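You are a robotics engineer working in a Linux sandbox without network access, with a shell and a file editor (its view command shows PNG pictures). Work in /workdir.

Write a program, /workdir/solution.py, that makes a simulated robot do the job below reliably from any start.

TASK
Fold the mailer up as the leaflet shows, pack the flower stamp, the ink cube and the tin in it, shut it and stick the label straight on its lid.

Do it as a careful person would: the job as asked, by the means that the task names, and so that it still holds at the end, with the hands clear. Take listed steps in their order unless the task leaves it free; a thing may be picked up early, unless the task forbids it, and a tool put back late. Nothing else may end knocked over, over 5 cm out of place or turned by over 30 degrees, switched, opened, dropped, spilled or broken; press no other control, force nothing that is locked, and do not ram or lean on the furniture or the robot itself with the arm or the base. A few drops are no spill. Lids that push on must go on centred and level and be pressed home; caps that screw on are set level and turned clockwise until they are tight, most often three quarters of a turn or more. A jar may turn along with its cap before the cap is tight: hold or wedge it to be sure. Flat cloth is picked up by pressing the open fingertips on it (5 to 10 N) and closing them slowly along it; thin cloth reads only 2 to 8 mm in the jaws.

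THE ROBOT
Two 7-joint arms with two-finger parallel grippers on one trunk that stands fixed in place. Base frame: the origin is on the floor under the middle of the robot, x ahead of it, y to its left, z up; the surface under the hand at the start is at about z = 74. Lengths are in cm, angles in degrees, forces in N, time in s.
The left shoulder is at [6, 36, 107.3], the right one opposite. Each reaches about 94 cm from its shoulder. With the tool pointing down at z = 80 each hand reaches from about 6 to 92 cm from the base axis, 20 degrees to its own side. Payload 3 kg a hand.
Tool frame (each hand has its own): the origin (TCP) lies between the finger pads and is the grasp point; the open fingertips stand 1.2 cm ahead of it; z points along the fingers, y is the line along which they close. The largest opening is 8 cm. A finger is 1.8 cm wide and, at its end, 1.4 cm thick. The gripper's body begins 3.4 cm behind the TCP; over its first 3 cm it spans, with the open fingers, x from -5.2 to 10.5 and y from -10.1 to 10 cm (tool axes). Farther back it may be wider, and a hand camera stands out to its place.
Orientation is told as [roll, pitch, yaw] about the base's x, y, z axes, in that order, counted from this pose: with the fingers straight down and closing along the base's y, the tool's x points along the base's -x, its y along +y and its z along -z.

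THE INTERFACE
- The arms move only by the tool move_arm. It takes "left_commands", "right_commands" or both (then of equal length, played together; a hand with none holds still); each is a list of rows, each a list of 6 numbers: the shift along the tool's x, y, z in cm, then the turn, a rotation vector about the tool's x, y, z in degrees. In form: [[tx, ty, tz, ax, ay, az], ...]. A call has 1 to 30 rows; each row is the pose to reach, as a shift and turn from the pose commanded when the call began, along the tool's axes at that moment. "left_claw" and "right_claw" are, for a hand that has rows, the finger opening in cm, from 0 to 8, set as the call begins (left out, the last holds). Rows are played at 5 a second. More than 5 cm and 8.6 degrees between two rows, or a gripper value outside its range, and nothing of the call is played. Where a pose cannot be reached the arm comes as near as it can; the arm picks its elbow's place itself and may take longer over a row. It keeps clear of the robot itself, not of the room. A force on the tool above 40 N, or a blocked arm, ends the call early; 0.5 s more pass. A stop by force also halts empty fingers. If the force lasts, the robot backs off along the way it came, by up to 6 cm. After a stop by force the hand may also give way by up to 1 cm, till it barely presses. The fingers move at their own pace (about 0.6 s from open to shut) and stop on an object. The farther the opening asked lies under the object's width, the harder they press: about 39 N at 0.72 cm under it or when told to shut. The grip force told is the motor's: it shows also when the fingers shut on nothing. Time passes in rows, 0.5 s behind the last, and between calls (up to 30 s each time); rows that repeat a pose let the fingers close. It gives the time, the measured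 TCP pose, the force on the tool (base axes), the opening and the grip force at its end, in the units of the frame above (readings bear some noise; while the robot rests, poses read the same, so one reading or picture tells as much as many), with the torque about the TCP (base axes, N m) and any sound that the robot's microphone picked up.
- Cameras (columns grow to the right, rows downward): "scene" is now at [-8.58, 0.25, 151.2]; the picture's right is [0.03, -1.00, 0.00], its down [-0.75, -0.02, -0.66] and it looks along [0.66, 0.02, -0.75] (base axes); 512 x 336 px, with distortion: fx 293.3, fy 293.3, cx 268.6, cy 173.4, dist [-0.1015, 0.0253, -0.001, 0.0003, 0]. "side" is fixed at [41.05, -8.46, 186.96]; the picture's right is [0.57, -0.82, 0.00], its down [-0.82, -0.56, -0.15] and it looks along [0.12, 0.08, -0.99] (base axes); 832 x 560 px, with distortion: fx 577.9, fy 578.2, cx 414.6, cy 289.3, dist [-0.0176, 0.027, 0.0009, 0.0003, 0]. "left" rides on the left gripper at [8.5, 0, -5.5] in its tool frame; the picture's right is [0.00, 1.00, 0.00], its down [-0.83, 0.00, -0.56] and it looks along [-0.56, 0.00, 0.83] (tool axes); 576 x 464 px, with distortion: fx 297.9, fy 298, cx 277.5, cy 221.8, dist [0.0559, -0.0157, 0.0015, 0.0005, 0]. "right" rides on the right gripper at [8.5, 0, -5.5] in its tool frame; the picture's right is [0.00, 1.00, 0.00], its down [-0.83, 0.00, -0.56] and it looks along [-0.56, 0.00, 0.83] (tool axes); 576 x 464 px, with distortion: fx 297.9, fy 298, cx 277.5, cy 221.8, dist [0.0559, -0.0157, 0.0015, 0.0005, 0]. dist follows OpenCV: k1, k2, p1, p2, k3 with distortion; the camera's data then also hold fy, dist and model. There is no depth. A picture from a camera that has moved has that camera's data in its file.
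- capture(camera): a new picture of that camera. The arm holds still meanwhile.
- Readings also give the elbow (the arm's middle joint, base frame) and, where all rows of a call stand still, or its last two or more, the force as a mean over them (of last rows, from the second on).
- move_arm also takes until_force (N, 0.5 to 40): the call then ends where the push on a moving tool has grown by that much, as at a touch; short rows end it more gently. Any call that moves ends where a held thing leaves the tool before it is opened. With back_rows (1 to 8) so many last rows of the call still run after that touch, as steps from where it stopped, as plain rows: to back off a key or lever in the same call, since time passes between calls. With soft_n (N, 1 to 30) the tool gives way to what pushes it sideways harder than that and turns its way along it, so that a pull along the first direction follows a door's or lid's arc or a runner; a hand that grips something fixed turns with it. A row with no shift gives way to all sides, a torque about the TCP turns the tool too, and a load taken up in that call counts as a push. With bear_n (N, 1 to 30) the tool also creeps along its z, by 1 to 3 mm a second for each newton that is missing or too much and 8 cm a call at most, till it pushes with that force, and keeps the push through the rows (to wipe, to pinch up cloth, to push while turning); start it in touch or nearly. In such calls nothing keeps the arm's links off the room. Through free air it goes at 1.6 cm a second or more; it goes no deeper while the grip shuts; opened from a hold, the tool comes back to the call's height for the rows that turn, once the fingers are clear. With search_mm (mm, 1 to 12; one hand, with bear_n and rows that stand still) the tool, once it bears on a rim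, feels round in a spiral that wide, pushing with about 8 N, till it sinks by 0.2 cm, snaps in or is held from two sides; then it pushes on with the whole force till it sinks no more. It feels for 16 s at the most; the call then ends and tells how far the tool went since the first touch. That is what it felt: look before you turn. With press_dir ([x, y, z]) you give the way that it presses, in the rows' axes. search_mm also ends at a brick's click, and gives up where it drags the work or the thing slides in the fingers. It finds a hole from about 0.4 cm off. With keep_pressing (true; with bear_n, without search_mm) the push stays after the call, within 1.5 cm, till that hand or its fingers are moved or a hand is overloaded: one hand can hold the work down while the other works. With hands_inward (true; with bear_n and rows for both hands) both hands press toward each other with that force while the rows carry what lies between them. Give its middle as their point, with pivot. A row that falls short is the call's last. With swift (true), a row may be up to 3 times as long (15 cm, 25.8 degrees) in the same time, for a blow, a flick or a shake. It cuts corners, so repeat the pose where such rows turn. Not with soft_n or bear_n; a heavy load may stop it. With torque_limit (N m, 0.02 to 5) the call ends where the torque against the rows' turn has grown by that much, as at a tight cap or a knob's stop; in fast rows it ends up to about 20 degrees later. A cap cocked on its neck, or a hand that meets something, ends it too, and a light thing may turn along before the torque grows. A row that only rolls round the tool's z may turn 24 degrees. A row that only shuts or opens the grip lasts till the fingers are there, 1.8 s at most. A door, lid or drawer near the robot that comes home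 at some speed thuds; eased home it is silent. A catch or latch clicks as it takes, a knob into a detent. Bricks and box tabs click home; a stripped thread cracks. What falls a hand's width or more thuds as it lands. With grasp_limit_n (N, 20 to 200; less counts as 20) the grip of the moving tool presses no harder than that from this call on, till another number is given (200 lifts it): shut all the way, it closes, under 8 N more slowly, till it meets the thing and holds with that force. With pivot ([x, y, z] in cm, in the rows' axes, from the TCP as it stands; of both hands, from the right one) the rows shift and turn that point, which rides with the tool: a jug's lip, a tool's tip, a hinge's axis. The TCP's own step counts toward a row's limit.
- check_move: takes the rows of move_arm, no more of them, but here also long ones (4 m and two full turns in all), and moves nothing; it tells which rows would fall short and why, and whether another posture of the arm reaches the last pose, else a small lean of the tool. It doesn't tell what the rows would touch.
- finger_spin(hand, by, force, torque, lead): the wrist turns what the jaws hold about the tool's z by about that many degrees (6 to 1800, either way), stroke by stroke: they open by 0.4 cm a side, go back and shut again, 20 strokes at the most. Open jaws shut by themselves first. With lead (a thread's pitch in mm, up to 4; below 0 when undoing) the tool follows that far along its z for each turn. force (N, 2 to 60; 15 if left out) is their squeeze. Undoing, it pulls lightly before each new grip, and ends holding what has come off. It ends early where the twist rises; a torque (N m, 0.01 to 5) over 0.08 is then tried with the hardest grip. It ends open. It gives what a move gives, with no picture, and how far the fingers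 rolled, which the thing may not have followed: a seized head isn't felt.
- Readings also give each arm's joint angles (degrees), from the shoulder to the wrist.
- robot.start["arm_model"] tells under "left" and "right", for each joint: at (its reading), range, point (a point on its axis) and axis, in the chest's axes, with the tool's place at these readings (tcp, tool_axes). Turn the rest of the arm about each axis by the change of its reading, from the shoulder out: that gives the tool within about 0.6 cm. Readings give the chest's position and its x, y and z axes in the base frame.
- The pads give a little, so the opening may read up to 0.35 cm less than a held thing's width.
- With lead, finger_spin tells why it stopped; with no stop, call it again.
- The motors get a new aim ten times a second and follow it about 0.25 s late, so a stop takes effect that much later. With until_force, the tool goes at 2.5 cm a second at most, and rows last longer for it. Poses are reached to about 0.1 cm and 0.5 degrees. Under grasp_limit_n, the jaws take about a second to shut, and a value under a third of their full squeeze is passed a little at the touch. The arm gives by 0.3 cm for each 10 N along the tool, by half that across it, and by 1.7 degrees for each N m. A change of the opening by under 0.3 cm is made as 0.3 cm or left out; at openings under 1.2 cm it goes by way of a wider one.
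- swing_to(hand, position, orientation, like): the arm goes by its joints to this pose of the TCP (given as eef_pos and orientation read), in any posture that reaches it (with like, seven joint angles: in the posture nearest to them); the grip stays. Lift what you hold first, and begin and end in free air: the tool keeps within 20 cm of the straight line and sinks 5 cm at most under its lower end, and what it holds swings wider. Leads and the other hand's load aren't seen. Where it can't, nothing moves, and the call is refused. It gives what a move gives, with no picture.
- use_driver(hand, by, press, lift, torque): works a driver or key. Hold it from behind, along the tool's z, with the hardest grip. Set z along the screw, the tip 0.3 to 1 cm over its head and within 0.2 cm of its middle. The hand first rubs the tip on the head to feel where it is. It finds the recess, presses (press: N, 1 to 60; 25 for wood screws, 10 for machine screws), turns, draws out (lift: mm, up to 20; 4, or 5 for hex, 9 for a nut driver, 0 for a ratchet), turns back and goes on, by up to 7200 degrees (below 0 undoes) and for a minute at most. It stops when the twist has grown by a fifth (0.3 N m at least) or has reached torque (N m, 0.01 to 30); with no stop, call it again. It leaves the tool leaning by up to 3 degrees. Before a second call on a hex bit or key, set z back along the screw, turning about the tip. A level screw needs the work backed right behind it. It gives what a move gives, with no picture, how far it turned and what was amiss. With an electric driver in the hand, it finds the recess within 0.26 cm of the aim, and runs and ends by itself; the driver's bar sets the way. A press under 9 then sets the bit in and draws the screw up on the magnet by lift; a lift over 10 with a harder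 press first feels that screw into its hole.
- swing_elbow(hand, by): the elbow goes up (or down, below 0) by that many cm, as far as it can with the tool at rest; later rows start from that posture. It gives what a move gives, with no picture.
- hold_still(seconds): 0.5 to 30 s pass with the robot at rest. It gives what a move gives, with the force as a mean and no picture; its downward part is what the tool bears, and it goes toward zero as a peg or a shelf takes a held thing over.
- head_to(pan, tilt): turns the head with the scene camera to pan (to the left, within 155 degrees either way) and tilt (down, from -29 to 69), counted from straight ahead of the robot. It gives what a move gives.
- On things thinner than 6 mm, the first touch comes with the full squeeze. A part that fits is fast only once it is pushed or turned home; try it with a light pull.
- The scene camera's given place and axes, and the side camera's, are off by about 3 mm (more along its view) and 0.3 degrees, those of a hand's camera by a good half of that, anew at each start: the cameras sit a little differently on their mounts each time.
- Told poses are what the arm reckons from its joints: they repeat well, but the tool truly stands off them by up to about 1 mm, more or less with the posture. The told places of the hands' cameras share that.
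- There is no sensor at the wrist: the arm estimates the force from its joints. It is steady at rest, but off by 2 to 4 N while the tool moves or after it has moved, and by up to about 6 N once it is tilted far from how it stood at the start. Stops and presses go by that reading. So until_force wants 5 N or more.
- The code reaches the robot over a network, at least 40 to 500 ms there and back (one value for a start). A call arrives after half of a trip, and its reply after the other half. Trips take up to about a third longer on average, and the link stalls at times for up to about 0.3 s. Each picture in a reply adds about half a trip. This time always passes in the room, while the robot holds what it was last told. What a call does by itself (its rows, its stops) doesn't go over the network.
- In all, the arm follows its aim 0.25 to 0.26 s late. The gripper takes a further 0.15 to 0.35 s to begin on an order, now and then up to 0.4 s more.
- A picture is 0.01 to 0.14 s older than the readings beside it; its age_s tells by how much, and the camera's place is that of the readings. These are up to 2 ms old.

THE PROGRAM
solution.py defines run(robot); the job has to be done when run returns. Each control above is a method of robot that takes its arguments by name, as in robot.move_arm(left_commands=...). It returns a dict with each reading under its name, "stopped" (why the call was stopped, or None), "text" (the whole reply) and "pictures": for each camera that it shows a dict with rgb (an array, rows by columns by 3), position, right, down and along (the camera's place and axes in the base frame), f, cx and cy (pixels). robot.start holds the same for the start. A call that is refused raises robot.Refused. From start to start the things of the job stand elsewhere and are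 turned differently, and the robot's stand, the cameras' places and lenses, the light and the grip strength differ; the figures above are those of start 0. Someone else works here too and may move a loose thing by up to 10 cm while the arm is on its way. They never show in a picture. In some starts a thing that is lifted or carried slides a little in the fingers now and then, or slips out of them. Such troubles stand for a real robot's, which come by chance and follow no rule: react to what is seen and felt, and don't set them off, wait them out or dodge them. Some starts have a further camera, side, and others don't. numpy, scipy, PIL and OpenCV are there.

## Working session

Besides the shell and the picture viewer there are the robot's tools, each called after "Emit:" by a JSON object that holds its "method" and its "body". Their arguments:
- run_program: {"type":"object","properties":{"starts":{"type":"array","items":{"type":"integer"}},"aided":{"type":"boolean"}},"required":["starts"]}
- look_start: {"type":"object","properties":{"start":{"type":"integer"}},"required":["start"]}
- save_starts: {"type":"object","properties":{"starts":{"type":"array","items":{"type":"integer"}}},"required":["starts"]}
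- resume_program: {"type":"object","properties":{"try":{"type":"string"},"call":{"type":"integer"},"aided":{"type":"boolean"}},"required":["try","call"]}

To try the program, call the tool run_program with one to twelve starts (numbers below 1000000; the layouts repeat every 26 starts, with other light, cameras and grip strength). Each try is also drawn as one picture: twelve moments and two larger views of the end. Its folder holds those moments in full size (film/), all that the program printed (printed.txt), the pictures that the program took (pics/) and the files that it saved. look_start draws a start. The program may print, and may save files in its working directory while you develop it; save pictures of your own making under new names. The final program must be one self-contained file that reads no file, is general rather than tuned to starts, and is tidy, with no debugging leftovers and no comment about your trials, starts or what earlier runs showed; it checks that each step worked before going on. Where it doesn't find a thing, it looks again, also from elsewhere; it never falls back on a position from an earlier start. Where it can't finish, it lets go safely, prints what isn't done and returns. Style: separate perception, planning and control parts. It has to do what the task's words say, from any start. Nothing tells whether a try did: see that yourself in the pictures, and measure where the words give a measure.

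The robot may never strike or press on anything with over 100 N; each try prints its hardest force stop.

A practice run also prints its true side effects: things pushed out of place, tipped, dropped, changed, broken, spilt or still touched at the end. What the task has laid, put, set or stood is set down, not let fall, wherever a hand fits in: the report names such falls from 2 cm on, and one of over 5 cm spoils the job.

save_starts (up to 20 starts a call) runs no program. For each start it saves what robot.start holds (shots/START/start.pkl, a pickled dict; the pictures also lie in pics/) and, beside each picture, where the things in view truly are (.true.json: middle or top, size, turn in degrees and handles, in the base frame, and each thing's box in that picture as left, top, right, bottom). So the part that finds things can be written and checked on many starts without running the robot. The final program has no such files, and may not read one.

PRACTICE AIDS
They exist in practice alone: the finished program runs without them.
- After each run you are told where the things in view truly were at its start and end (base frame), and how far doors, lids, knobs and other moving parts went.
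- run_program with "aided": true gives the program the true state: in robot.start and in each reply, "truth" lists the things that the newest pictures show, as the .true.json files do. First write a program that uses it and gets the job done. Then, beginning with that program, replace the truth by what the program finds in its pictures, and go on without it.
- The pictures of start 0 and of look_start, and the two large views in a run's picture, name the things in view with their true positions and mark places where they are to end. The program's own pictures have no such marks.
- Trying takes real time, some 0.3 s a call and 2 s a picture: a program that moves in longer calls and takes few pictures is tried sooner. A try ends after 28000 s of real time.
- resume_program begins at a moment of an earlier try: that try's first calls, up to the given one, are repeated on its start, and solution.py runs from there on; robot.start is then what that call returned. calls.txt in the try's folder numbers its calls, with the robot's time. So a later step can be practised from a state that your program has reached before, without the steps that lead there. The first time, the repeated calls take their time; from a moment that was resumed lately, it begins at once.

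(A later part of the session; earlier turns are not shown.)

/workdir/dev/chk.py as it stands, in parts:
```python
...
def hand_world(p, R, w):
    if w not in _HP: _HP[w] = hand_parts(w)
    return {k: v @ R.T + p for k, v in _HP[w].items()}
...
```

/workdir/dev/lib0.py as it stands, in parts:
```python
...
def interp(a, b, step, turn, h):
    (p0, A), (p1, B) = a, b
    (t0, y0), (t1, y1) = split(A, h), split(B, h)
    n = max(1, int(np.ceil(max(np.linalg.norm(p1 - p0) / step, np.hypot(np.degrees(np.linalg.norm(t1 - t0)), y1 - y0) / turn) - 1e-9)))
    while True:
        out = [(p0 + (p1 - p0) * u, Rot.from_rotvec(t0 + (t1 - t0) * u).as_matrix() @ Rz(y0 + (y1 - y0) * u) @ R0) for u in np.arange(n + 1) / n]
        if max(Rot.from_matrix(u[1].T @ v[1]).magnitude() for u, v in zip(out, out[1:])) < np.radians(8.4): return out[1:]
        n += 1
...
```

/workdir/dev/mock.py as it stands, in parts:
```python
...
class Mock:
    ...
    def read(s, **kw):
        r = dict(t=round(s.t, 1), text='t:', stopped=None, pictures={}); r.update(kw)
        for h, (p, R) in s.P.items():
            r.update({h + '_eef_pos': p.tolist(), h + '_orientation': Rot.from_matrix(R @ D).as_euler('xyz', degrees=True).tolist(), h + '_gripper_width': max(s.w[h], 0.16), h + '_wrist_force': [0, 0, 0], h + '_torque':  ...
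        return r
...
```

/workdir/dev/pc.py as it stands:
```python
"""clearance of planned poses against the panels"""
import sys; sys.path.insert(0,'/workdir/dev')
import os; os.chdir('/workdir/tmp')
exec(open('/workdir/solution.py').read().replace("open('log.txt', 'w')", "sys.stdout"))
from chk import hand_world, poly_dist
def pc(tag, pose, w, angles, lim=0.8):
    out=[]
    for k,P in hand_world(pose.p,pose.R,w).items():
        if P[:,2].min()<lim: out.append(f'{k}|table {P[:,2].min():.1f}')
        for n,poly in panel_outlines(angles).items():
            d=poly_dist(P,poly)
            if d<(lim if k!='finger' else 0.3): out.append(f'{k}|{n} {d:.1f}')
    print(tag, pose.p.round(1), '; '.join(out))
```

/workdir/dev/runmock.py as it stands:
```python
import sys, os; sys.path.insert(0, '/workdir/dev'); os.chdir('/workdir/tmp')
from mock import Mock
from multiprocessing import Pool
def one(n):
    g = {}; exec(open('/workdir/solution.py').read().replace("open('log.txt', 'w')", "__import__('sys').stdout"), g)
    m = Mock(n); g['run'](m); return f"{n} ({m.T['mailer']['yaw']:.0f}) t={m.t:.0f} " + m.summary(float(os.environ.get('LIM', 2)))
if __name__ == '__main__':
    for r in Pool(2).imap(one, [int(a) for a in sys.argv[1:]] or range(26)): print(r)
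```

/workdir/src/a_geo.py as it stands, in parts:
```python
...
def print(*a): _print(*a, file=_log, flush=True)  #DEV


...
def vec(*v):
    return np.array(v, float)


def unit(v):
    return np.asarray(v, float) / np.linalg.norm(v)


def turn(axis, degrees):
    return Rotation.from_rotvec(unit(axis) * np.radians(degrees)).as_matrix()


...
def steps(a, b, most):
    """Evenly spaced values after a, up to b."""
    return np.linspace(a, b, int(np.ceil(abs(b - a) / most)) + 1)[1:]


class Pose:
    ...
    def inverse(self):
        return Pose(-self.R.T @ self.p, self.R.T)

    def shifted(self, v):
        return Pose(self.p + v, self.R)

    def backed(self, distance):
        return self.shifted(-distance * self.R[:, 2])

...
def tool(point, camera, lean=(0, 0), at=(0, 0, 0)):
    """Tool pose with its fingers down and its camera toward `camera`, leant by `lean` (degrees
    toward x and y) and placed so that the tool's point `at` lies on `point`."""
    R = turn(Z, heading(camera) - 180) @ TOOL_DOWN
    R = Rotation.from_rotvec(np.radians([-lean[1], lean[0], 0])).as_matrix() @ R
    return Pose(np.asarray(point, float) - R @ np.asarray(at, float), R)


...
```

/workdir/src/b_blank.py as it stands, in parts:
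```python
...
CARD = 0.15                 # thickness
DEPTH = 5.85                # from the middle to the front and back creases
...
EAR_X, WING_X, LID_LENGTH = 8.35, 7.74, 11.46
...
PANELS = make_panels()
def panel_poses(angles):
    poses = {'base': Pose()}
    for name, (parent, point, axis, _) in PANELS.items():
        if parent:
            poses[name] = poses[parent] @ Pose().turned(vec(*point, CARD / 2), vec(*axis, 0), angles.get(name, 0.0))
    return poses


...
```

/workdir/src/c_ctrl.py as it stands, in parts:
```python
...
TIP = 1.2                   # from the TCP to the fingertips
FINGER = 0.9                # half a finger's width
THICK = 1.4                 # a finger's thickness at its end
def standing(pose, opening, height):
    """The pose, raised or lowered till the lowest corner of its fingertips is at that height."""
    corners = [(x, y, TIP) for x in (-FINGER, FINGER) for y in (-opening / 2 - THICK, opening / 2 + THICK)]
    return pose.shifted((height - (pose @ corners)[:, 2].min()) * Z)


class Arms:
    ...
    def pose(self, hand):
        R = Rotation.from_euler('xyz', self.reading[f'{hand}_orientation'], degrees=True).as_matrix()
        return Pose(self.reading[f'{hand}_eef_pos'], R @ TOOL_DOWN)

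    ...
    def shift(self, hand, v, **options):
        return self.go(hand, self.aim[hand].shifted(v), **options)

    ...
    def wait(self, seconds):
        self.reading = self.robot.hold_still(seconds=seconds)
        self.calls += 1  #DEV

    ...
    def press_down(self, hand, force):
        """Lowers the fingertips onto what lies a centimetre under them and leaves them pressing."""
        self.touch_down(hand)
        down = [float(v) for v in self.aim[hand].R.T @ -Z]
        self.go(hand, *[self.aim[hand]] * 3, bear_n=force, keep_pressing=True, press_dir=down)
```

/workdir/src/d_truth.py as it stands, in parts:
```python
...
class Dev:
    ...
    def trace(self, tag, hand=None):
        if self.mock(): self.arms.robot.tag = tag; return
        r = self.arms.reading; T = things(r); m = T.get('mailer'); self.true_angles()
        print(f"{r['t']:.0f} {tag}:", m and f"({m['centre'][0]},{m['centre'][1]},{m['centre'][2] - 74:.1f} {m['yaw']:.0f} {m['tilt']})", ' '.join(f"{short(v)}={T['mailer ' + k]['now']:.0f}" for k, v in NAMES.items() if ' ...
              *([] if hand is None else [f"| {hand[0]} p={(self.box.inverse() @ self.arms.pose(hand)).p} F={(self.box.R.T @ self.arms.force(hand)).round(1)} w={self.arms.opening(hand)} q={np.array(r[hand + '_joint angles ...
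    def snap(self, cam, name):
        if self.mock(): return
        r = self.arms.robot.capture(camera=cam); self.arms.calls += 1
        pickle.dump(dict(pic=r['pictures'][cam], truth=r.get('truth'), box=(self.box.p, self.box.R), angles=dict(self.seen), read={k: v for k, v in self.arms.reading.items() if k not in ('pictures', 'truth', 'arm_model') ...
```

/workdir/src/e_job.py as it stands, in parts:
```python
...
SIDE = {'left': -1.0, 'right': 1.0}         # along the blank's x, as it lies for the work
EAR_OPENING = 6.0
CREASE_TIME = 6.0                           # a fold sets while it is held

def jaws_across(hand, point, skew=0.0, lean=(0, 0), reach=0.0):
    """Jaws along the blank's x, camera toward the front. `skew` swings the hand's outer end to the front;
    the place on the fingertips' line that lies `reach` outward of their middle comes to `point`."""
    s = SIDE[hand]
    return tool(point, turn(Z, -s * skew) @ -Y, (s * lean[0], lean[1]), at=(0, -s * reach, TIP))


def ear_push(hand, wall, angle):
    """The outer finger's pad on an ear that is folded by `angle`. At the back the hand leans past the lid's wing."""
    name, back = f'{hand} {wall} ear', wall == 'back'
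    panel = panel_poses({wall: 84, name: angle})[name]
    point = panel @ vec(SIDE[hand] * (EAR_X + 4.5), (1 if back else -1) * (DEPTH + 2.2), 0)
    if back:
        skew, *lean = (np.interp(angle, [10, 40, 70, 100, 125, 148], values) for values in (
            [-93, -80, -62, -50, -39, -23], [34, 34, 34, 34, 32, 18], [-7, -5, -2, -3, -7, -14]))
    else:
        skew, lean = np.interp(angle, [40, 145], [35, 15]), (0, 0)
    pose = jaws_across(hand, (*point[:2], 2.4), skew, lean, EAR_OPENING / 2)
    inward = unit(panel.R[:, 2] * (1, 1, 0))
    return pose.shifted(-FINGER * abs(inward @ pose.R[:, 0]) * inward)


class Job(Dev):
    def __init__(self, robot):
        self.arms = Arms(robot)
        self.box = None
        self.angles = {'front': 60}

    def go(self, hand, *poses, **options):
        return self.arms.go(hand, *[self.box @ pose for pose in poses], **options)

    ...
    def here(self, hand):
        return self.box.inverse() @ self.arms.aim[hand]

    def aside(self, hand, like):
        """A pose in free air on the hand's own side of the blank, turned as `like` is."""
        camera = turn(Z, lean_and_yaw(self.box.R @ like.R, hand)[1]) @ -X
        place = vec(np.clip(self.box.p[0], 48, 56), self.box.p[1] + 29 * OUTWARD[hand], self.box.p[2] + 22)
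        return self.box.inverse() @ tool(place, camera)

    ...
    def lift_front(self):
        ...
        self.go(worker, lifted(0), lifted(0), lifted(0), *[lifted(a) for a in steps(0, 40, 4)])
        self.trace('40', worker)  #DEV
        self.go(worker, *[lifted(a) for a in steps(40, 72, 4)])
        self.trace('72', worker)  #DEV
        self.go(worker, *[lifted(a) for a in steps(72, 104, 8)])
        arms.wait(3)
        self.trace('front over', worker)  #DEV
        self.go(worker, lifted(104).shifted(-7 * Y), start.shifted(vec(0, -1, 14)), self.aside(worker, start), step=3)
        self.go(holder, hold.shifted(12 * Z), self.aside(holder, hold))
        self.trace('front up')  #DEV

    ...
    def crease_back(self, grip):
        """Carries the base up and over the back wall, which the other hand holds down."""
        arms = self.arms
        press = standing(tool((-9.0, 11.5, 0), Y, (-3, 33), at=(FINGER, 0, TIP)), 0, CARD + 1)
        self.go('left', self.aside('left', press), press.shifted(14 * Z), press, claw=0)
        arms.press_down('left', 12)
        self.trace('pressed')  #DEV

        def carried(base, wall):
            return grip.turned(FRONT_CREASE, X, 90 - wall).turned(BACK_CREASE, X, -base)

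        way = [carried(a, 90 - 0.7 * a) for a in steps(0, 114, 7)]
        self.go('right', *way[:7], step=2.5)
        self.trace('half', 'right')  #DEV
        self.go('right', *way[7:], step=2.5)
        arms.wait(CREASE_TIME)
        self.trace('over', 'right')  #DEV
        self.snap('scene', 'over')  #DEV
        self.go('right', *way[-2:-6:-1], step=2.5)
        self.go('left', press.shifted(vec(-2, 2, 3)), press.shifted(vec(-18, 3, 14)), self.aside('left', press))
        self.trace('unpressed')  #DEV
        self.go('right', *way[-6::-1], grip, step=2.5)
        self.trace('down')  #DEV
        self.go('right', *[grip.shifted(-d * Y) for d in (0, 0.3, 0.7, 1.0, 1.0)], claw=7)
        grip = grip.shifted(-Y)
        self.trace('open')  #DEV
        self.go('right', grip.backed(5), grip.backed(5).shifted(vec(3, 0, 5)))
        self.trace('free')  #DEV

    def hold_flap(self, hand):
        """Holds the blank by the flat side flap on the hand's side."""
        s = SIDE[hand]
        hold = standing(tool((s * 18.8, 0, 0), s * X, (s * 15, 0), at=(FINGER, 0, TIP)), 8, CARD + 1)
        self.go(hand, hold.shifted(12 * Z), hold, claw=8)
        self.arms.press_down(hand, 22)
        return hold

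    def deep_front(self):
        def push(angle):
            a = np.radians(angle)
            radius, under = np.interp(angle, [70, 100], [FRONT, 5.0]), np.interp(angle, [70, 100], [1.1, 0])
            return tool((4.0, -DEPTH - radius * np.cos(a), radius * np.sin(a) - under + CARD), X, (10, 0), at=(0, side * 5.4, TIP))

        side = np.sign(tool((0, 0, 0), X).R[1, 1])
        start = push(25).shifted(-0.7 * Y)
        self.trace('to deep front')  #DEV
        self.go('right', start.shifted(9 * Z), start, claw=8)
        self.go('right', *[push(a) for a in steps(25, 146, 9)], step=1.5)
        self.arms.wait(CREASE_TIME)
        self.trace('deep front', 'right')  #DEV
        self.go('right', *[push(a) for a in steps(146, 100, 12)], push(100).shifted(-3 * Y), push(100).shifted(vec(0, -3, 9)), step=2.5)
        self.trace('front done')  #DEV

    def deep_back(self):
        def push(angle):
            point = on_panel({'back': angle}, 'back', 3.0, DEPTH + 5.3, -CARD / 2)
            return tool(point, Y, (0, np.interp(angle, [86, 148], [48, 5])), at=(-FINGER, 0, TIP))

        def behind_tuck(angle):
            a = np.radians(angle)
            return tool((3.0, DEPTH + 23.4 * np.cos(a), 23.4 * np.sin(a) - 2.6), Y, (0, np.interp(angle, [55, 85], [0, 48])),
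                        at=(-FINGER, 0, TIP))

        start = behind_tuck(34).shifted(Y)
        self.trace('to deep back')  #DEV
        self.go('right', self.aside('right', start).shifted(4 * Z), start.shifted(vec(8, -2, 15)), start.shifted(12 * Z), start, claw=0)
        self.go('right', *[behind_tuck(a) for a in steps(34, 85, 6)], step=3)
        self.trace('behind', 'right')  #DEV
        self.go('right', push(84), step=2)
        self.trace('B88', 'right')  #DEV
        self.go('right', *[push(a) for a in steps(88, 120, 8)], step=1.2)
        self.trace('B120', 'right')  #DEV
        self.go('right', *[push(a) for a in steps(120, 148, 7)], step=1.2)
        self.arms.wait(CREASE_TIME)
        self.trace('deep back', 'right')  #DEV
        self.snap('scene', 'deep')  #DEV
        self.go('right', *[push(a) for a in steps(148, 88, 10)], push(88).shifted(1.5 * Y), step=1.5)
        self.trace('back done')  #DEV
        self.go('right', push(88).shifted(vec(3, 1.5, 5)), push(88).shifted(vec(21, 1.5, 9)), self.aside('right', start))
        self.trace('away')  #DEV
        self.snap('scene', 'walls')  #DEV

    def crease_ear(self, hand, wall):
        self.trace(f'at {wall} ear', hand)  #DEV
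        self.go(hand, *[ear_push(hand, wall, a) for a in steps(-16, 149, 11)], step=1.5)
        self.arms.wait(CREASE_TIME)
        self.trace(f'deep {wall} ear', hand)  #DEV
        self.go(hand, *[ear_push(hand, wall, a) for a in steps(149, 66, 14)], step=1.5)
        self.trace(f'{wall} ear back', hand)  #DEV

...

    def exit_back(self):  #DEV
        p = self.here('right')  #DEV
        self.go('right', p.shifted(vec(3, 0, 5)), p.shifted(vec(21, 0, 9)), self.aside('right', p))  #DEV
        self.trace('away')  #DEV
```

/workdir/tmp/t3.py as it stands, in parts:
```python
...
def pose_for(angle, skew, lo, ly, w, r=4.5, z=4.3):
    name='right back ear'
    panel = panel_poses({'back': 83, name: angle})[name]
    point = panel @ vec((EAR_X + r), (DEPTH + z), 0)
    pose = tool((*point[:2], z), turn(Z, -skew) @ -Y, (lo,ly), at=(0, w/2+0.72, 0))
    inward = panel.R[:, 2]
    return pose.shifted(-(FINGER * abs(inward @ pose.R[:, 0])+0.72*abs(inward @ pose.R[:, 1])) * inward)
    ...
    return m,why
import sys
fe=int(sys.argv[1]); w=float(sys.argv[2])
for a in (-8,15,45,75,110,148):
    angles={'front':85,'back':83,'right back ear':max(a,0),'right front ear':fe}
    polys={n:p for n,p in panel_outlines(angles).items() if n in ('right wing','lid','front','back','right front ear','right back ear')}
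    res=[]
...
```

```bash
cd /workdir && cat > tmp/t4.py <<'E'
s=open('/workdir/tmp/t3.py').read(); exec(s[:s.index('import sys\nfe')])
from matplotlib.path import Path
E
python3 -c "import matplotlib" 2>&1; cat > tmp/t4.py <<'E'
s=open('/workdir/tmp/t3.py').read(); exec(s[:s.index('import sys\nfe')])
poly=np.float32([(-7.74,12.05),(7.74,12.05)]+PANELS['right wing'][3]+[(7.74,23.5),(-7.74,23.5)])
mask=np.zeros((400,400),np.uint8); cv2.fillPoly(mask,[np.int32((poly+[15,0])*10)],1)
def pen(pose,w):
    L=panel_poses({'back':83})['lid'].inverse(); out={}
    for k,P in hand_world(pose.p,pose.R,w).items():
        Q=L@P; i=np.clip(np.int32((Q[:,:2]+[15,0])*10),0,399); m=mask[i[:,1],i[:,0]]>0
        if m.any():
            j=np.argmin(Q[m,2]); out[k]=(round(float(0.15-Q[m,2][j]),1),Q[m][j,:2].round(0).tolist())
    return max((v,k) for k,v in out.items())
for w in (6.5,8):
  for sk,lo,ly in itertools.product((-20,-10,0),(-6,0),(-30,-24,-18)):
    p=pose_for(-3,sk,lo,ly,w,r=4.6,z=4.2); H=hand_world(p.p,p.R,w)
    print(w,sk,lo,ly,pen(p,w),[pen(pose_for(a,sk,lo,ly,w,r=4.6,z=4.2),w)[0][0] for a in (20,40,60,80)],'fx %.1f'%H['finger'][:,0].max(),'body z %.1f'%H['body'][H['body'][:,0]>21.5,2].min(),'cam z %.1f'%H['cam'][:,2].min())
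E
python3 tmp/t4.py
```

```text
Traceback (most recent call last):
  File "<string>", line 1, in <module>
    import matplotlib
ModuleNotFoundError: No module named 'matplotlib'
6.5 -20 -6 -30 ((3.4, [13.0, 16.0]), 'block') [1.6, 0.2, -0.8, -1.2] fx 22.1 body z 8.7 cam z 5.0
6.5 -20 -6 -24 ((4.2, [13.0, 16.0]), 'block') [2.3, 0.9, -0.2, -0.6] fx 22.1 body z 8.7 cam z 6.0
6.5 -20 -6 -18 ((4.7, [12.0, 16.0]), 'block') [2.8, 1.5, 0.4, 0.1] fx 22.1 body z 8.7 cam z 7.0
6.5 -20 0 -30 ((3.3, [13.0, 16.0]), 'block') [1.1, 0.0, -0.9, -1.3] fx 22.5 body z 7.6 cam z 4.4
6.5 -20 0 -24 ((3.9, [13.0, 16.0]), 'block') [1.7, 0.7, -0.3, -0.7] fx 22.5 body z 7.7 cam z 5.4
6.5 -20 0 -18 ((4.4, [13.0, 16.0]), 'block') [2.3, 1.2, 0.2, -0.1] fx 22.5 body z 7.7 cam z 6.4
6.5 -10 -6 -30 ((2.5, [13.0, 17.0]), 'block') [0.6, -0.3, -1.3, -2.0] fx 22.5 body z 7.7 cam z 4.4
6.5 -10 -6 -24 ((3.3, [13.0, 17.0]), 'block') [1.2, 0.1, -0.7, -1.3] fx 22.4 body z 7.9 cam z 5.5
6.5 -10 -6 -18 ((3.9, [13.0, 17.0]), 'block') [1.9, 0.7, -0.0, -0.7] fx 22.4 body z 8.1 cam z 6.6
6.5 -10 0 -30 ((0.3, [11.0, 14.0]), 'body') [-1.5, -2.9, -1.3, -2.0] fx 22.8 body z 6.8 cam z 4.0
6.5 -10 0 -24 ((0.8, [11.0, 14.0]), 'body') [-1.0, -2.4, -0.7, -1.3] fx 22.7 body z 7.0 cam z 5.1
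6.5 -10 0 -18 ((1.4, [12.0, 15.0]), 'body') [-0.4, -1.9, -0.2, -0.7] fx 22.7 body z 7.2 cam z 6.2
6.5 0 -6 -30 ((0.7, [10.0, 14.0]), 'body') [-1.0, -2.5, -2.0, -2.4] fx 22.5 body z 7.0 cam z 4.0
6.5 0 -6 -24 ((1.1, [10.0, 14.0]), 'body') [-0.6, -2.1, -1.4, -1.8] fx 22.5 body z 7.4 cam z 5.1
6.5 0 -6 -18 ((1.6, [10.0, 14.0]), 'body') [-0.2, -1.6, -0.7, -1.2] fx 22.5 body z 7.7 cam z 6.2
6.5 0 0 -30 ((0.6, [11.0, 14.0]), 'body') [-1.1, -2.6, -3.8, -2.4] fx 22.7 body z 6.1 cam z 3.8
6.5 0 0 -24 ((1.0, [11.0, 14.0]), 'body') [-0.7, -2.1, -3.4, -1.7] fx 22.7 body z 6.4 cam z 4.9
6.5 0 0 -18 ((1.5, [11.0, 14.0]), 'body') [-0.2, -1.7, -3.0, -1.1] fx 22.7 body z 6.7 cam z 6.1
8 -20 -6 -30 ((3.3, [13.0, 17.0]), 'block') [1.3, 0.2, -0.8, -1.2] fx 23.5 body z 8.5 cam z 5.1
8 -20 -6 -24 ((3.9, [13.0, 17.0]), 'block') [1.9, 0.9, -0.2, -0.6] fx 23.5 body z 8.6 cam z 6.1
8 -20 -6 -18 ((4.5, [13.0, 17.0]), 'block') [2.5, 1.2, 0.4, 0.1] fx 23.5 body z 8.6 cam z 7.1
8 -20 0 -30 ((0.1, [12.0, 15.0]), 'body') [-1.8, -0.5, -0.9, -1.3] fx 23.9 body z 7.5 cam z 4.6
8 -20 0 -24 ((0.8, [12.0, 15.0]), 'body') [-1.1, 0.2, -0.3, -0.7] fx 23.9 body z 7.6 cam z 5.6
8 -20 0 -18 ((1.5, [13.0, 17.0]), 'body') [-0.4, 0.8, 0.2, -0.0] fx 23.9 body z 7.6 cam z 6.5
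8 -10 -6 -30 ((0.3, [10.0, 13.0]), 'body') [-1.5, -2.2, -1.3, -2.0] fx 23.9 body z 7.7 cam z 4.6
8 -10 -6 -24 ((0.8, [11.0, 14.0]), 'body') [-1.0, -2.4, -0.8, -1.3] fx 23.9 body z 7.9 cam z 5.6
8 -10 -6 -18 ((1.4, [12.0, 15.0]), 'body') [-0.4, -1.8, -0.3, -0.7] fx 23.9 body z 8.1 cam z 6.7
8 -10 0 -30 ((0.3, [11.0, 14.0]), 'body') [-1.5, -2.9, -2.1, -2.0] fx 24.2 body z 6.7 cam z 4.1
8 -10 0 -24 ((0.7, [11.0, 14.0]), 'body') [-1.1, -2.5, -1.3, -1.3] fx 24.2 body z 7.0 cam z 5.2
8 -10 0 -18 ((1.2, [12.0, 15.0]), 'body') [-0.5, -2.0, -0.9, -0.7] fx 24.2 body z 7.1 cam z 6.2
8 0 -6 -30 ((0.7, [11.0, 14.0]), 'body') [-1.1, -2.6, -3.6, -2.5] fx 24.0 body z 6.9 cam z 4.1
8 0 -6 -24 ((1.1, [11.0, 14.0]), 'body') [-0.7, -2.1, -2.8, -1.8] fx 24.0 body z 7.3 cam z 5.2
8 0 -6 -18 ((1.5, [11.0, 14.0]), 'body') [-0.2, -1.7, -2.0, -1.2] fx 23.9 body z 7.6 cam z 6.3
8 0 0 -30 ((0.5, [11.0, 14.0]), 'body') [-1.2, -2.6, -3.9, -2.6] fx 24.2 body z 6.0 cam z 3.8
8 0 0 -24 ((1.0, [11.0, 14.0]), 'body') [-0.7, -2.2, -3.5, -2.1] fx 24.2 body z 6.4 cam z 4.9
8 0 0 -18 ((1.4, [11.0, 14.0]), 'body') [-0.3, -1.7, -3.0, -1.6] fx 24.2 body z 6.7 cam z 6.1
```

```bash
cd /workdir && python3 - <<'E'
s=open('src/e_job.py').read()
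a=s.index('def jaws_across'); b=s.index('class Job')
s=s[:a]+'''def ear_push(hand, wall, angle):
    """The inner finger behind an ear that is folded by `angle`. At the back the hand leans away from the lid."""
    s, name, back = SIDE[hand], f'{hand} {wall} ear', wall == 'back'
    panel = panel_poses({wall: 83, name: angle})[name]
    height = np.interp(angle, [30, 120], [4.2, 3.7]) if back else 3.5
    point = panel @ vec(s * (EAR_X + 4.5), (1 if back else -1) * (DEPTH + height), 0)
    lean = np.interp(angle, [30, 148], [-28, -18]) if back else 0
    pose = tool((*point[:2], height), -Y, (0, lean), at=(0, s * (EAR_OPENING + THICK) / 2, 0))
    inward = panel.R[:, 2]
    return pose.shifted(-(abs(inward @ pose.R[:, :2]) @ (FINGER, THICK / 2)) * inward)


'''+s[b:]
s=s.replace("EAR_OPENING = 6.0","EAR_OPENING = 5.5")
a=s.index('    def hold_flap'); b=s.index('    def deep_front')
s=s[:a]+'''    def hold_flap(self, hand):
        """Holds the blank by the flat side flap on the hand's side."""
        s = SIDE[hand]
        hold = standing(tool((s * 18.5, -1.0, 0), s * X, (s * 12, 0), at=(FINGER, 0, TIP)), 5.5, CARD + 1)
        self.go(hand, self.aside(hand, hold), hold.shifted(12 * Z), hold, claw=5.5)
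        self.arms.press_down(hand, 27)

    def let_go(self, hand):
        self.go(hand, self.here(hand).shifted(12 * Z), self.aside(hand, self.here(hand)))

'''+s[b:]
a=s.index('    def crease_ear'); b=s.index('    def exit_back')
s=s[:a]+'''    def crease_ear(self, hand, wall, first):
        self.trace(f'at {wall} ear', hand)  #DEV
        self.go(hand, *[ear_push(hand, wall, a) for a in steps(first, 60, 11)], step=1.5)
        self.trace(f'mid {wall} ear', hand)  #DEV
        self.go(hand, *[ear_push(hand, wall, a) for a in steps(60, 153, 11)], step=1.5)
        self.arms.wait(CREASE_TIME)
        self.trace(f'deep {wall} ear', hand)  #DEV
        self.go(hand, *[ear_push(hand, wall, a) for a in steps(153, 66, 14)], step=1.5)
        self.trace(f'{wall} ear back', hand)  #DEV

    def fold_ears(self, hand):
        s = SIDE[hand]
        start = ear_push(hand, 'back', -20)
        self.go(hand, self.aside(hand, start), start.shifted(vec(s * 2, -6, 9)), start.backed(3.2).shifted(-2 * Y), claw=EAR_OPENING)
        self.go(hand, start.backed(3.2), start, step=1)
        self.snap('scene', hand + '_ear0')  #DEV
        self.crease_ear(hand, 'back', -20)
        start = ear_push(hand, 'front', -16)
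        self.go(hand, self.here(hand).shifted(vec(s * 1, -2, 5)), start.shifted(6 * Z), start, step=3)
        self.crease_ear(hand, 'front', -16)
        self.go(hand, self.here(hand).shifted(vec(0, -1, 7)))
        self.trace('ears done')  #DEV
        self.snap('scene', hand + '_ears')  #DEV

'''+s[b:]
open('src/e_job.py','w').write(s)
E
cat > tmp/t1.py <<'E'
exec(open('/workdir/dev/pc.py').read())
h='left'
for a in (-20,0,25,50,70,90,120,150): pc(f'back {a}', ear_push(h,'back',a),5.5,{'front':85,'back':83,h+' back ear':max(a,0)},0.6)
for a in (-16,0,45,90,120,150): pc(f'{h} front {a}', ear_push(h,'front',a),5.5,{'front':85,'back':83,h+' back ear':85,h+' front ear':max(a,0)},0.6)
E
./build lift_front place_blank "hold_flap('left')" deep_front deep_back "let_go('left')" "hold_flap('right')" "fold_ears('left')"; python3 tmp/t1.py;  OMP_NUM_THREADS=1 python3 dev/runmock.py 25 19 4 6
```

```text
back -20 [-15.7   8.8   4.1] finger|left back ear 0.1; body|back 0.4; body|lid -0.1; body|left back ear 0.5; body|left wing -0.1; block|left wing 0.4; flange|left wing 0.4
back 0 [-16.3   7.2   4.1] finger|left back ear -0.1; body|lid -0.1; body|left wing -0.1
back 25 [-16.3   5.4   4.1] finger|left back ear -0.1
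back 50 [-15.5   3.6   4. ] finger|left back ear -0.1
back 70 [-14.3   2.5   3.9] finger|left back ear -0.1
back 90 [-12.6   1.9   3.9] finger|left back ear -0.1
back 120 [-10.5   1.9   3.8] finger|left back ear -0.1
back 150 [-8.5  3.1  3.8] finger|left back ear -0.1; block|lid 0.0; block|left wing 0.0
left front -16 [-15.8  -8.6   3.4] 
left front 0 [-16.3  -7.2   3.4] finger|left front ear -0.1; body|front 0.6
left front 45 [-15.8  -4.    3.4] finger|left front ear -0.1
left front 90 [-12.6  -1.8   3.5] finger|left front ear -0.1
left front 120 [-10.5  -1.8   3.6] finger|left front ear -0.1
left front 150 [-8.5 -3.   3.6] finger|left front ear -0.1
25 (-84) t=174 floor:l.table 2.0; placed:l.table 1.6; free:l.board 1.8; away:r.feeder 1.6; at back ear:l.j7 0.0
19 (-81) t=175 floor:l.table 2.0; placed:l.table 1.6; free:l.board 1.8; away:l.reach 0.6; away:r.feeder -2.4; away:l.j7 0.0; at back ear:l.reach -0.5; at back ear:l.j7 0.0; at back ear:l.board 1.8; mid back ear:l.reach 0.1; mid back ear:l.j7 0.0; deep back ear:l.reach -0.3; deep back ear:l.j7 0.0; back ear back:l.reach 1.0; back ear back:l.j7 0.0
4 (-95) t=179 floor:r.table 2.0; placed:l.table 1.6; free:l.board 1.8; at back ear:l.j7 1.9
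6 (-91) t=174 floor:l.table 2.0; placed:l.table 1.6; back done:r.feeder 1.9; away:r.feeder 1.7; away:l.j7 1.4; at back ear:l.j7 0.0; mid back ear:l.j7 0.6
```

```bash
cd /workdir && python3 - <<'E'
s=open('src/e_job.py').read()
a=s.index('def ear_push'); b=s.index('class Job')
s=s[:a]+'''def ear_push(hand, wall, angle):
    """The inner finger behind an ear that is folded by `angle`. To get behind a back ear, the hand's
    body leans the lid back."""
    s, name, back = SIDE[hand], f'{hand} {wall} ear', wall == 'back'
    upright = np.interp(angle, [-12, 10, 60, 150], [64 if back else 85, 86, 86, 76])
    height = np.interp(angle, [-12, 10, 120], [5.2, 4.4, 3.7]) if back else 3.5
    panel = panel_poses({wall: upright, name: angle})[name]
    point = panel @ vec(s * (EAR_X + 4.2), (1 if back else -1) * (DEPTH + height), 0)
    pose = tool(point, -Y, (0, -17 if back else 0), at=(0, s * (EAR_OPENING + THICK) / 2, 0))
    inward = panel.R[:, 2]
    return pose.shifted(-(abs(inward @ pose.R[:, :2]) @ (FINGER, THICK / 2)) * inward)


'''+s[b:]
s=s.replace("ear_push(hand, 'back', -20)","ear_push(hand, 'back', -12)").replace("self.crease_ear(hand, 'back', -20)","self.crease_ear(hand, 'back', -12)")
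s=s.replace("push(88).shifted(vec(21, 1.5, 9))","push(88).shifted(vec(20, 0, 13))")
open('src/e_job.py','w').write(s)
E
cat > tmp/t1.py <<'E'
exec(open('/workdir/dev/pc.py').read())
h='left'
for B in (70,66,62,58): pc(f'B {B}', ear_push(h,'back',-12),5.5,{'front':85,'back':B},0.9)
for a,B in ((0,76),(10,86),(25,86),(50,86),(70,85),(90,83),(120,80),(150,76)): pc(f'back {a}', ear_push(h,'back',a),5.5,{'front':85,'back':B,h+' back ear':max(a,0)},0.6)
for a in (-16,0,45,90,120,150): pc(f'{h} front {a}', ear_push(h,'front',a),5.5,{'front':85,'back':83,h+' back ear':85,h+' front ear':max(a,0)},0.6)
E
./build lift_front place_blank "hold_flap('left')" deep_front deep_back "let_go('left')" "hold_flap('right')" "fold_ears('left')"; python3 tmp/t1.py;  OMP_NUM_THREADS=1 python3 dev/runmock.py 25 19
```

```text
B 70 [-15.7   9.7   4. ] finger|left back ear 0.2; finger|left wing -0.0; body|lid -0.1; body|left wing -0.1; block|left wing 0.3
B 66 [-15.7   9.7   4. ] finger|left back ear -0.1; finger|left wing -0.1; body|lid -0.1; body|left wing -0.1; block|left wing 0.3
B 62 [-15.7   9.7   4. ] finger|left back ear -0.1; finger|left wing -0.1; body|lid -0.1; body|left wing -0.1; block|left wing 0.3
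B 58 [-15.7   9.7   4. ] finger|left back ear -0.1; finger|left wing -0.1; body|lid 0.2; body|left wing -0.0; block|left wing 0.3
back 0 [-16.    7.8   4.5] finger|left back ear -0.1; finger|left wing -0.1; body|lid -0.1; body|left wing -0.1; block|left wing 0.5
back 10 [-16.1   6.4   4.4] finger|left back ear -0.1; finger|left wing -0.0; body|lid -0.1; body|left wing -0.1; flange|left wing 0.4
back 25 [-16.1   5.4   4.4] finger|left back ear -0.1; body|lid 0.4; body|left wing 0.1
back 50 [-15.4   3.7   4.4] finger|left back ear -0.1; block|left wing -0.0
back 70 [-14.2   2.6   4.4] finger|left back ear -0.1; block|left wing 0.1
back 90 [-12.6   2.2   4.5] finger|left back ear -0.1
back 120 [-10.6   2.4   4.5] finger|left back ear -0.1
back 150 [-8.7  3.8  4.4] finger|left back ear -0.1; block|lid 0.5; block|left wing 0.5; cam|front 0.6
left front -16 [-15.5  -8.4   3.4] body|front 0.6
left front 0 [-16.   -7.1   3.5] finger|left front ear -0.1
left front 45 [-15.6  -4.    3.7] finger|left front ear -0.1
left front 90 [-12.6  -2.1   4.1] finger|left front ear -0.1
left front 120 [-10.7  -2.4   4.3] finger|left front ear -0.1
left front 150 [-8.8 -3.7  4.2] finger|left front ear -0.1
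25 (-84) t=174 floor:l.table 2.0; placed:l.table 1.6; free:l.board 1.8; away:r.feeder 1.6
19 (-81) t=175 floor:l.table 2.0; placed:l.table 1.6; free:l.board 1.8; away:r.feeder -2.4
```

```bash
cd /workdir && cat > tmp/t4.py <<'E'
exec(open('/workdir/dev/pc.py').read())
import itertools
def masks(poly):
    m=np.zeros((400,400),np.uint8); cv2.fillPoly(m,[np.int32((np.float32(poly)+[15,0])*10)],1); return m
ML=masks([(-7.74,12.05),(7.74,12.05)]+PANELS['right wing'][3]+[(7.74,23.5),(-7.74,23.5)]); ME=masks(PANELS['right back ear'][3])
L=panel_poses({'back':90})['back'].inverse()
def inside(Q,M): i=np.clip(np.int32((Q[:,:2]+[15,0])*10),0,399); return M[i[:,1],i[:,0]]>0
for w,r,sk in itertools.product((5.5,8),(4.4,4.9),(0,-15)):
  out=[]
  for phi in (30,35,40,45,50):
    p=tool((EAR_X+r,7,0),turn(Z,-sk)@-Y,(0,-phi),at=(0,(w+THICK)/2,0))
    F=hand_world(p.p,p.R,w)['finger']; F=F[F[:,0]<EAR_X+r+1.2]
    top=np.interp(EAR_X+r-0.7,[11.2,13.8],[5.85,4.35])
    p=p.shifted((top-0.8-F[:,2].min())*Z)
    Q=L@hand_world(p.p,p.R,w)['finger']; m=inside(Q,ME); p=p.shifted((Q[m,2].max()+0.3)*Y)
    pen=[]
    for k,P in hand_world(p.p,p.R,w).items():
        Q=L@P; m=inside(Q,ML)
        if m.any(): pen.append((round(float(0.15-Q[m,2].min()),1),k))
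    out.append(max(pen))
  print(w,r,sk,out)
E
python3 tmp/t4.py
```

```text
5.5 4.4 0 [(1.2, 'body'), (0.8, 'body'), (0.6, 'finger'), (0.4, 'finger'), (0.3, 'finger')]
5.5 4.4 -15 [(4.0, 'block'), (3.4, 'block'), (2.9, 'block'), (2.2, 'block'), (1.7, 'block')]
5.5 4.9 0 [(1.1, 'body'), (0.7, 'body'), (0.5, 'body'), (0.1, 'body'), (-0.1, 'body')]
5.5 4.9 -15 [(3.9, 'block'), (3.3, 'block'), (2.7, 'block'), (2.2, 'block'), (1.5, 'block')]
8 4.4 0 [(1.1, 'body'), (0.7, 'finger'), (0.6, 'finger'), (0.4, 'finger'), (0.3, 'finger')]
8 4.4 -15 [(1.2, 'body'), (0.8, 'body'), (0.4, 'body'), (-0.0, 'finger'), (-0.2, 'finger')]
8 4.9 0 [(1.0, 'body'), (0.6, 'body'), (0.4, 'body'), (0.0, 'body'), (-0.2, 'body')]
8 4.9 -15 [(1.0, 'body'), (0.5, 'body'), (0.1, 'body'), (-0.2, 'body'), (-0.6, 'body')]
```

```bash
cd /workdir && python3 - <<'E'
s=open('src/e_job.py').read()
a=s.index('def ear_push'); b=s.index('class Job')
s=s[:a]+'''def ear_push(hand, wall, angle):
    """A finger behind an ear that is folded by `angle`. At the back the hand leans past the lid's wing."""
    s, name = SIDE[hand], f'{hand} {wall} ear'
    if wall == 'back':
        skew, outward, ahead, height = (np.interp(angle, [10, 40, 70, 100, 125, 150], values) for values in (
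            [93, 80, 62, 50, 39, 23], [33, 34, 34, 34, 32, 18], [-7, -5, -2, -3, -7, -13], [2.9, 2.9, 2.7, 2.5, 2.4, 2.4]))
        touch = -EAR_OPENING / 2
    else:
        skew, outward, ahead, height, touch = 0, 0, 0, 2.3, (EAR_OPENING + THICK) / 2
    upright = np.interp(angle, [0, 30, 150], [84, 86, 78])
    panel = panel_poses({wall: upright, name: angle})[name]
    point = panel @ vec(s * (EAR_X + 4.5), (1 if wall == 'back' else -1) * (DEPTH + height), 0)
    pose = tool((*point[:2], height), turn(Z, s * skew) @ -Y, (s * outward, ahead), at=(0, s * touch, TIP))
    inward = unit(panel.R[:, 2] * (1, 1, 0))
    return pose.shifted(-(abs(inward @ pose.R[:, :2]) @ (FINGER, 0 if wall == 'back' else THICK / 2)) * inward)


'''+s[b:]
s=s.replace("EAR_OPENING = 5.5","EAR_OPENING = 6.0")
a=s.index('    def fold_ears'); b=s.index('    def exit_back')
s=s[:a]+'''    def fold_ears(self, hand):
        s = SIDE[hand]
        start = ear_push(hand, 'back', -16)
        self.go(hand, self.aside(hand, start), start.shifted(vec(s * 4, -1, 11)), start.shifted(vec(s * 3, 0, 4)), claw=EAR_OPENING)
        self.go(hand, start, step=2)
        self.snap('scene', hand + '_ear0')  #DEV
        self.crease_ear(hand, 'back', -16)
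        start = ear_push(hand, 'front', -16)
        self.go(hand, self.here(hand).shifted(vec(s * 2, -1, 5)), self.here(hand).shifted(vec(s * 2, -6, 8)),
                start.shifted(vec(0, -1, 8)), start)
        self.crease_ear(hand, 'front', -16)
        self.go(hand, self.here(hand).shifted(vec(0, -1, 7)))
        self.trace('ears done')  #DEV
        self.snap('scene', hand + '_ears')  #DEV

'''+s[b:]
s=s.replace("self.go('right', p.shifted(vec(3, 0, 5)), p.shifted(vec(21, 0, 9)), self.aside('right', p))","self.go('right', p.shifted(vec(3, 0, 5)), p.shifted(vec(20, -1.5, 13)), self.aside('right', p))")
open('src/e_job.py','w').write(s)
E
cat > tmp/t1.py <<'E'
exec(open('/workdir/dev/pc.py').read())
h='left'
for a,B in ((-16,83),(0,84),(25,88),(50,88),(70,85),(90,83),(120,80),(150,78)): pc(f'back {a}', ear_push(h,'back',a),6,{'front':85,'back':B,h+' back ear':max(a,0)},0.8)
for a in (-16,0,45,90,120,150): pc(f'{h} front {a}', ear_push(h,'front',a),6,{'front':85,'back':83,h+' back ear':85,h+' front ear':max(a,0)},0.6)
E
./build lift_front place_blank "hold_flap('left')" deep_front deep_back "let_go('left')" "hold_flap('right')" "fold_ears('left')"; python3 tmp/t1.py;  OMP_NUM_THREADS=1 python3 dev/runmock.py 25 19
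```

```text
back -16 [-13.3   4.5   3.5] 
back 0 [-13.5   3.2   3.5] finger|left back ear -0.1
back 25 [-13.    1.4   3.7] finger|left back ear 0.1
back 50 [-11.5   0.    4.1] finger|left back ear 0.1
back 70 [-9.9 -0.6  4.4] finger|left back ear 0.0
back 90 [-8.2 -0.7  4.4] finger|left back ear 0.0
back 120 [-5.5 -0.1  4.4] finger|left back ear -0.0; cam|left front ear 0.5
back 150 [-2.6  1.9  4.1] finger|left back ear -0.0; cam|front 0.3; cam|left front ear 0.1
left front -16 [-16.1  -8.4   3.5] 
left front 0 [-16.6  -7.1   3.5] finger|left front ear -0.1
left front 45 [-16.1  -3.7   3.5] finger|left front ear -0.1
left front 90 [-12.8  -1.7   3.5] finger|left front ear -0.1
left front 120 [-10.8  -1.9   3.5] finger|left front ear -0.1
left front 150 [-8.8 -3.1  3.5] finger|left front ear -0.1
25 (-84) t=174 floor:l.table 2.0; placed:l.table 1.6; free:l.board 1.8; away:r.feeder 1.6
19 (-81) t=174 floor:l.table 2.0; placed:l.table 1.6; free:l.board 1.8; away:l.board -0.3; away:r.feeder -2.4; at back ear:l.board -0.3
```

```bash
cd /workdir && sed -i 's/\[93, 80, 62, 50, 39, 23\], \[33, 34, 34, 34, 32, 18\], \[-7, -5, -2, -3, -7, -13\]/[93, 80, 62, 50, 38, 20], [33, 34, 34, 34, 29, 14], [-7, -5, -2, -3, -6, -10]/' src/e_job.py && ./build exit_back "let_go('left')" "hold_flap('right')" "fold_ears('left')"; python3 tmp/t1.py | sed -n 7,8p
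```

```text
back 120 [-5.4 -0.1  4.4] finger|left back ear -0.0; cam|left front ear 0.6
back 150 [-2.5  2.1  4. ] finger|left back ear -0.1; block|lid 0.6; cam|front 0.5; cam|left front ear 0.6
```

Emit:
{"method": "resume_program", "body": {"try": "runs/026_start25", "call": 45, "aided": true}}

```text
start 25: the program ran to its end; ended at 177 s after 19 calls; force stops 0; side effects: kit label feed is still touched; kit box right inner is still touched; picture: runs/028_start25/film.png
truly, at the start (base frame, cm): mailer middle [50.1, -3.6, 74.1], turned -84.0 degrees; flower stamp middle [59.6, 36.7, 75.8], turned -58.0 degrees; mailer inside top [50.5, -3.5, 74.2], turned -84.0 degrees; ink cube middle [52.3, 32.8, 75.8], turned -68.0 degrees; tin middle [44.9, 29.0, 75.7], turned -62.0 degrees; label middle [55.3, -38.5, 81.5], turned -76.0 degrees; mailer right back ear middle [60.1, -13.5, 74.1], turned to 0.0 degrees (shut 90.0, open 0.0); mailer right lid wing middle [69.0, -11.6, 74.1], turned to 0.0 degrees (shut 90.0, open 0.0); label feeder middle [59.5, -37.5, 77.7], turned -76.0 degrees; mailer right inner wall middle [52.1, -21.8, 74.1], turned to 0.0 degrees (shut 90.0, open 0.0); mailer right wall top middle [51.8, -18.5, 74.1], turned to 0.0 degrees (shut 90.0, open 0.0); mailer right outer wall middle [51.4, -15.2, 74.1], turned to -0.0 degrees (shut 90.0, open 0.0); mailer back wall middle [59.0, -2.6, 74.1], turned to -0.0 degrees (shut 90.0, open 0.0); mailer lid middle [67.8, -1.6, 74.1], turned to -0.0 degrees (shut 90.0, open 0.0); project board middle [52.3, 32.8, 74.4], turned -62.0 degrees; mailer left inner wall middle [48.1, 14.6, 74.1], turned to 0.0 degrees (shut 90.0, open 0.0)
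truly, at the end (base frame, cm): mailer middle [54.8, -4.7, 74.1], turned -97.0 degrees; flower stamp middle [59.6, 36.7, 75.8], turned -58.0 degrees; mailer inside top [55.2, -4.7, 74.2], turned -97.0 degrees; ink cube middle [52.3, 32.8, 75.8], turned -68.0 degrees; tin middle [44.9, 29.0, 75.7], turned -62.0 degrees; label middle [55.3, -38.5, 81.5], turned -77.0 degrees; mailer right inner wall middle [52.5, -22.9, 74.1], turned to 1.0 degrees (shut 90.0, open 0.0); mailer right wall top middle [52.9, -19.6, 74.1], turned to -0.9 degrees (shut 90.0, open 0.0); mailer right outer wall middle [53.3, -16.3, 74.1], turned to -0.0 degrees (shut 90.0, open 0.0); mailer left front ear middle [50.3, 6.9, 77.0], turned to 1.8 degrees (shut 90.0, open 0.0); mailer right front ear middle [47.4, -14.8, 77.0], turned to -1.2 degrees (shut 90.0, open 0.0); mailer right back ear middle [60.0, -16.4, 76.9], turned to -0.9 degrees (shut 90.0, open 0.0); mailer left wall top middle [56.7, 10.2, 74.1], turned to 0.9 degrees (shut 90.0, open 0.0); mailer left outer wall middle [56.3, 6.9, 74.1], turned to 0.0 degrees (shut 90.0, open 0.0); mailer left inner wall middle [57.1, 13.5, 74.2], turned to 0.7 degrees (shut 90.0, open 0.0); mailer right lid wing middle [62.2, -15.8, 85.8], turned to 0.1 degrees (shut 90.0, open 0.0)
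truly, parts that move: mailer right back ear turns from 90 (shut) to 0 (open) degrees: 0 at the start, -1 to 0 on the way, -0.9 at the end; mailer right lid wing turns from 90 (shut) to 0 (open) degrees: 0 at the start, 0 to 0.1 on the way, 0.1 at the end; mailer right inner wall turns from 90 (shut) to 0 (open) degrees: 0 at the start, 0 to 1 on the way, 1 at the end; mailer right wall top turns from 90 (shut) to 0 (open) degrees: 0 at the start, -0.9 to 0 on the way, -0.9 at the end; mailer right outer wall turns from 90 (shut) to 0 (open) degrees: -0 at the start, -0 to 1.6 on the way, -0 at the end; mailer back wall turns from 90 (shut) to 0 (open) degrees: -0 at the start, -0 to 83.4 on the way, 76.3 at the end; mailer lid turns from 90 (shut) to 0 (open) degrees: -0 at the start, -0 to 0.6 on the way, 0.6 at the end; mailer left inner wall turns from 90 (shut) to 0 (open) degrees: 0 at the start, 0 to 0.7 on the way, 0.7 at the end
```

```bash
cd /workdir && ./L 1 300
```

```text
/workdir/runs/028_start25 04:02:13
== exit_back call 0
128 away: (51.6,-3.7,0.1 -89 0) F=86 B=83
== let_go('left') call 1
== hold_flap('right') call 2
== fold_ears('left') call 5
143 at back ear: (51.6,-3.7,0.1 -88 0)  | l p=[-13.46   4.36   2.54] F=[-0.4 -0.2  1.7] w=6.0 q=[  24   33    2  123   90   23 -149]
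145 mid back ear: (51.6,-3.7,0.1 -88 0) Lbe=57 | l p=[-10.9   -0.45   3.39] F=[-1.4  0.1  0.3] w=6.0 q=[  26   29    5  128   90   23 -120]
155 deep back ear: (51.6,-3.7,0.1 -89 0) F=86 B=76 Lbe=151 | l p=[-2.5   2.16  3.07] F=[-1.2 -1.5  1.2] w=6.0 q=[ 56  38 -13 118  57  11 -25]
157 back ear back: (51.6,-3.7,0.1 -89 0) Lbe=89 | l p=[-10.38  -0.61   3.41] F=[ 2.1 -1.2  1.5] w=6.0 q=[  23   30    9  128   88   22 -116]
161 at front ear: (51.6,-3.7,0.1 -89 0) Lbe=89 | l p=[-16.23  -8.57   2.58] F=[0.2 0.7 0.7] w=6.0 q=[ 42  22  -6 146  12  11  26]
163 mid front ear: (52.9,-4.0,0.4 -92 2) Lo=-7 Lt=4 Lfe=17 Lbe=89 Ro=2 | l p=[-15.84  -2.96   2.67] F=[-11.8  -4.9   4.9] w=5.88 q=[ 38  26  -7 137  11  16  23]
172 deep front ear: (54.8,-4.7,0.1 -97 0) F=96 Lfe=2 Lbe=89 | l p=[-8.71 -3.38  2.56] F=[-1.4  0.5  0.1] w=6.0 q=[ 45  29  -7 130  10  19  31]
174 front ear back: (54.8,-4.7,0.1 -97 0) Lfe=2 Lbe=89 | l p=[-15.01  -2.57   2.61] F=[ 0.1  0.3 -0.1] w=6.0 q=[ 39  27  -7 136  10  16  24]
176 ears done: (54.8,-4.7,0.1 -97 0) Lfe=2
== end call 19
```

```bash
cd /workdir && python3 - <<'E'
s=open('src/c_ctrl.py').read()
s+='''
    def lift_off(self, hand):
        """Ends a press. Under load the arm stood off its aim, so the aim is read anew in free air."""
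        self.shift(hand, 3 * Z)
        self.aim[hand] = self.pose(hand)
'''
open('src/c_ctrl.py','w').write(s)
s=open('src/e_job.py').read()
s=s.replace("""        self.go(hand, self.here(hand).shifted(12 * Z), self.aside(hand, self.here(hand)))""","""        self.arms.lift_off(hand)
        self.go(hand, self.here(hand).shifted(10 * Z), self.aside(hand, self.here(hand)))""")
s=s.replace("""        self.go(holder, hold.shifted(12 * Z), self.aside(holder, hold))""","""        self.let_go(holder)""")
s=s.replace("""        self.go('left', press.shifted(vec(-2, 2, 3)),""","""        arms.lift_off('left')
        self.go('left', press.shifted(vec(-2, 2, 3)),""")
s=s.replace("0, 0, 0, 2.3, (EAR","0, 0, 0, 2.5, (EAR")
open('src/e_job.py','w').write(s)
E
./build exit_back "let_go('left')" "hold_flap('right')" "fold_ears('left')"
```

```text
(no output)
```

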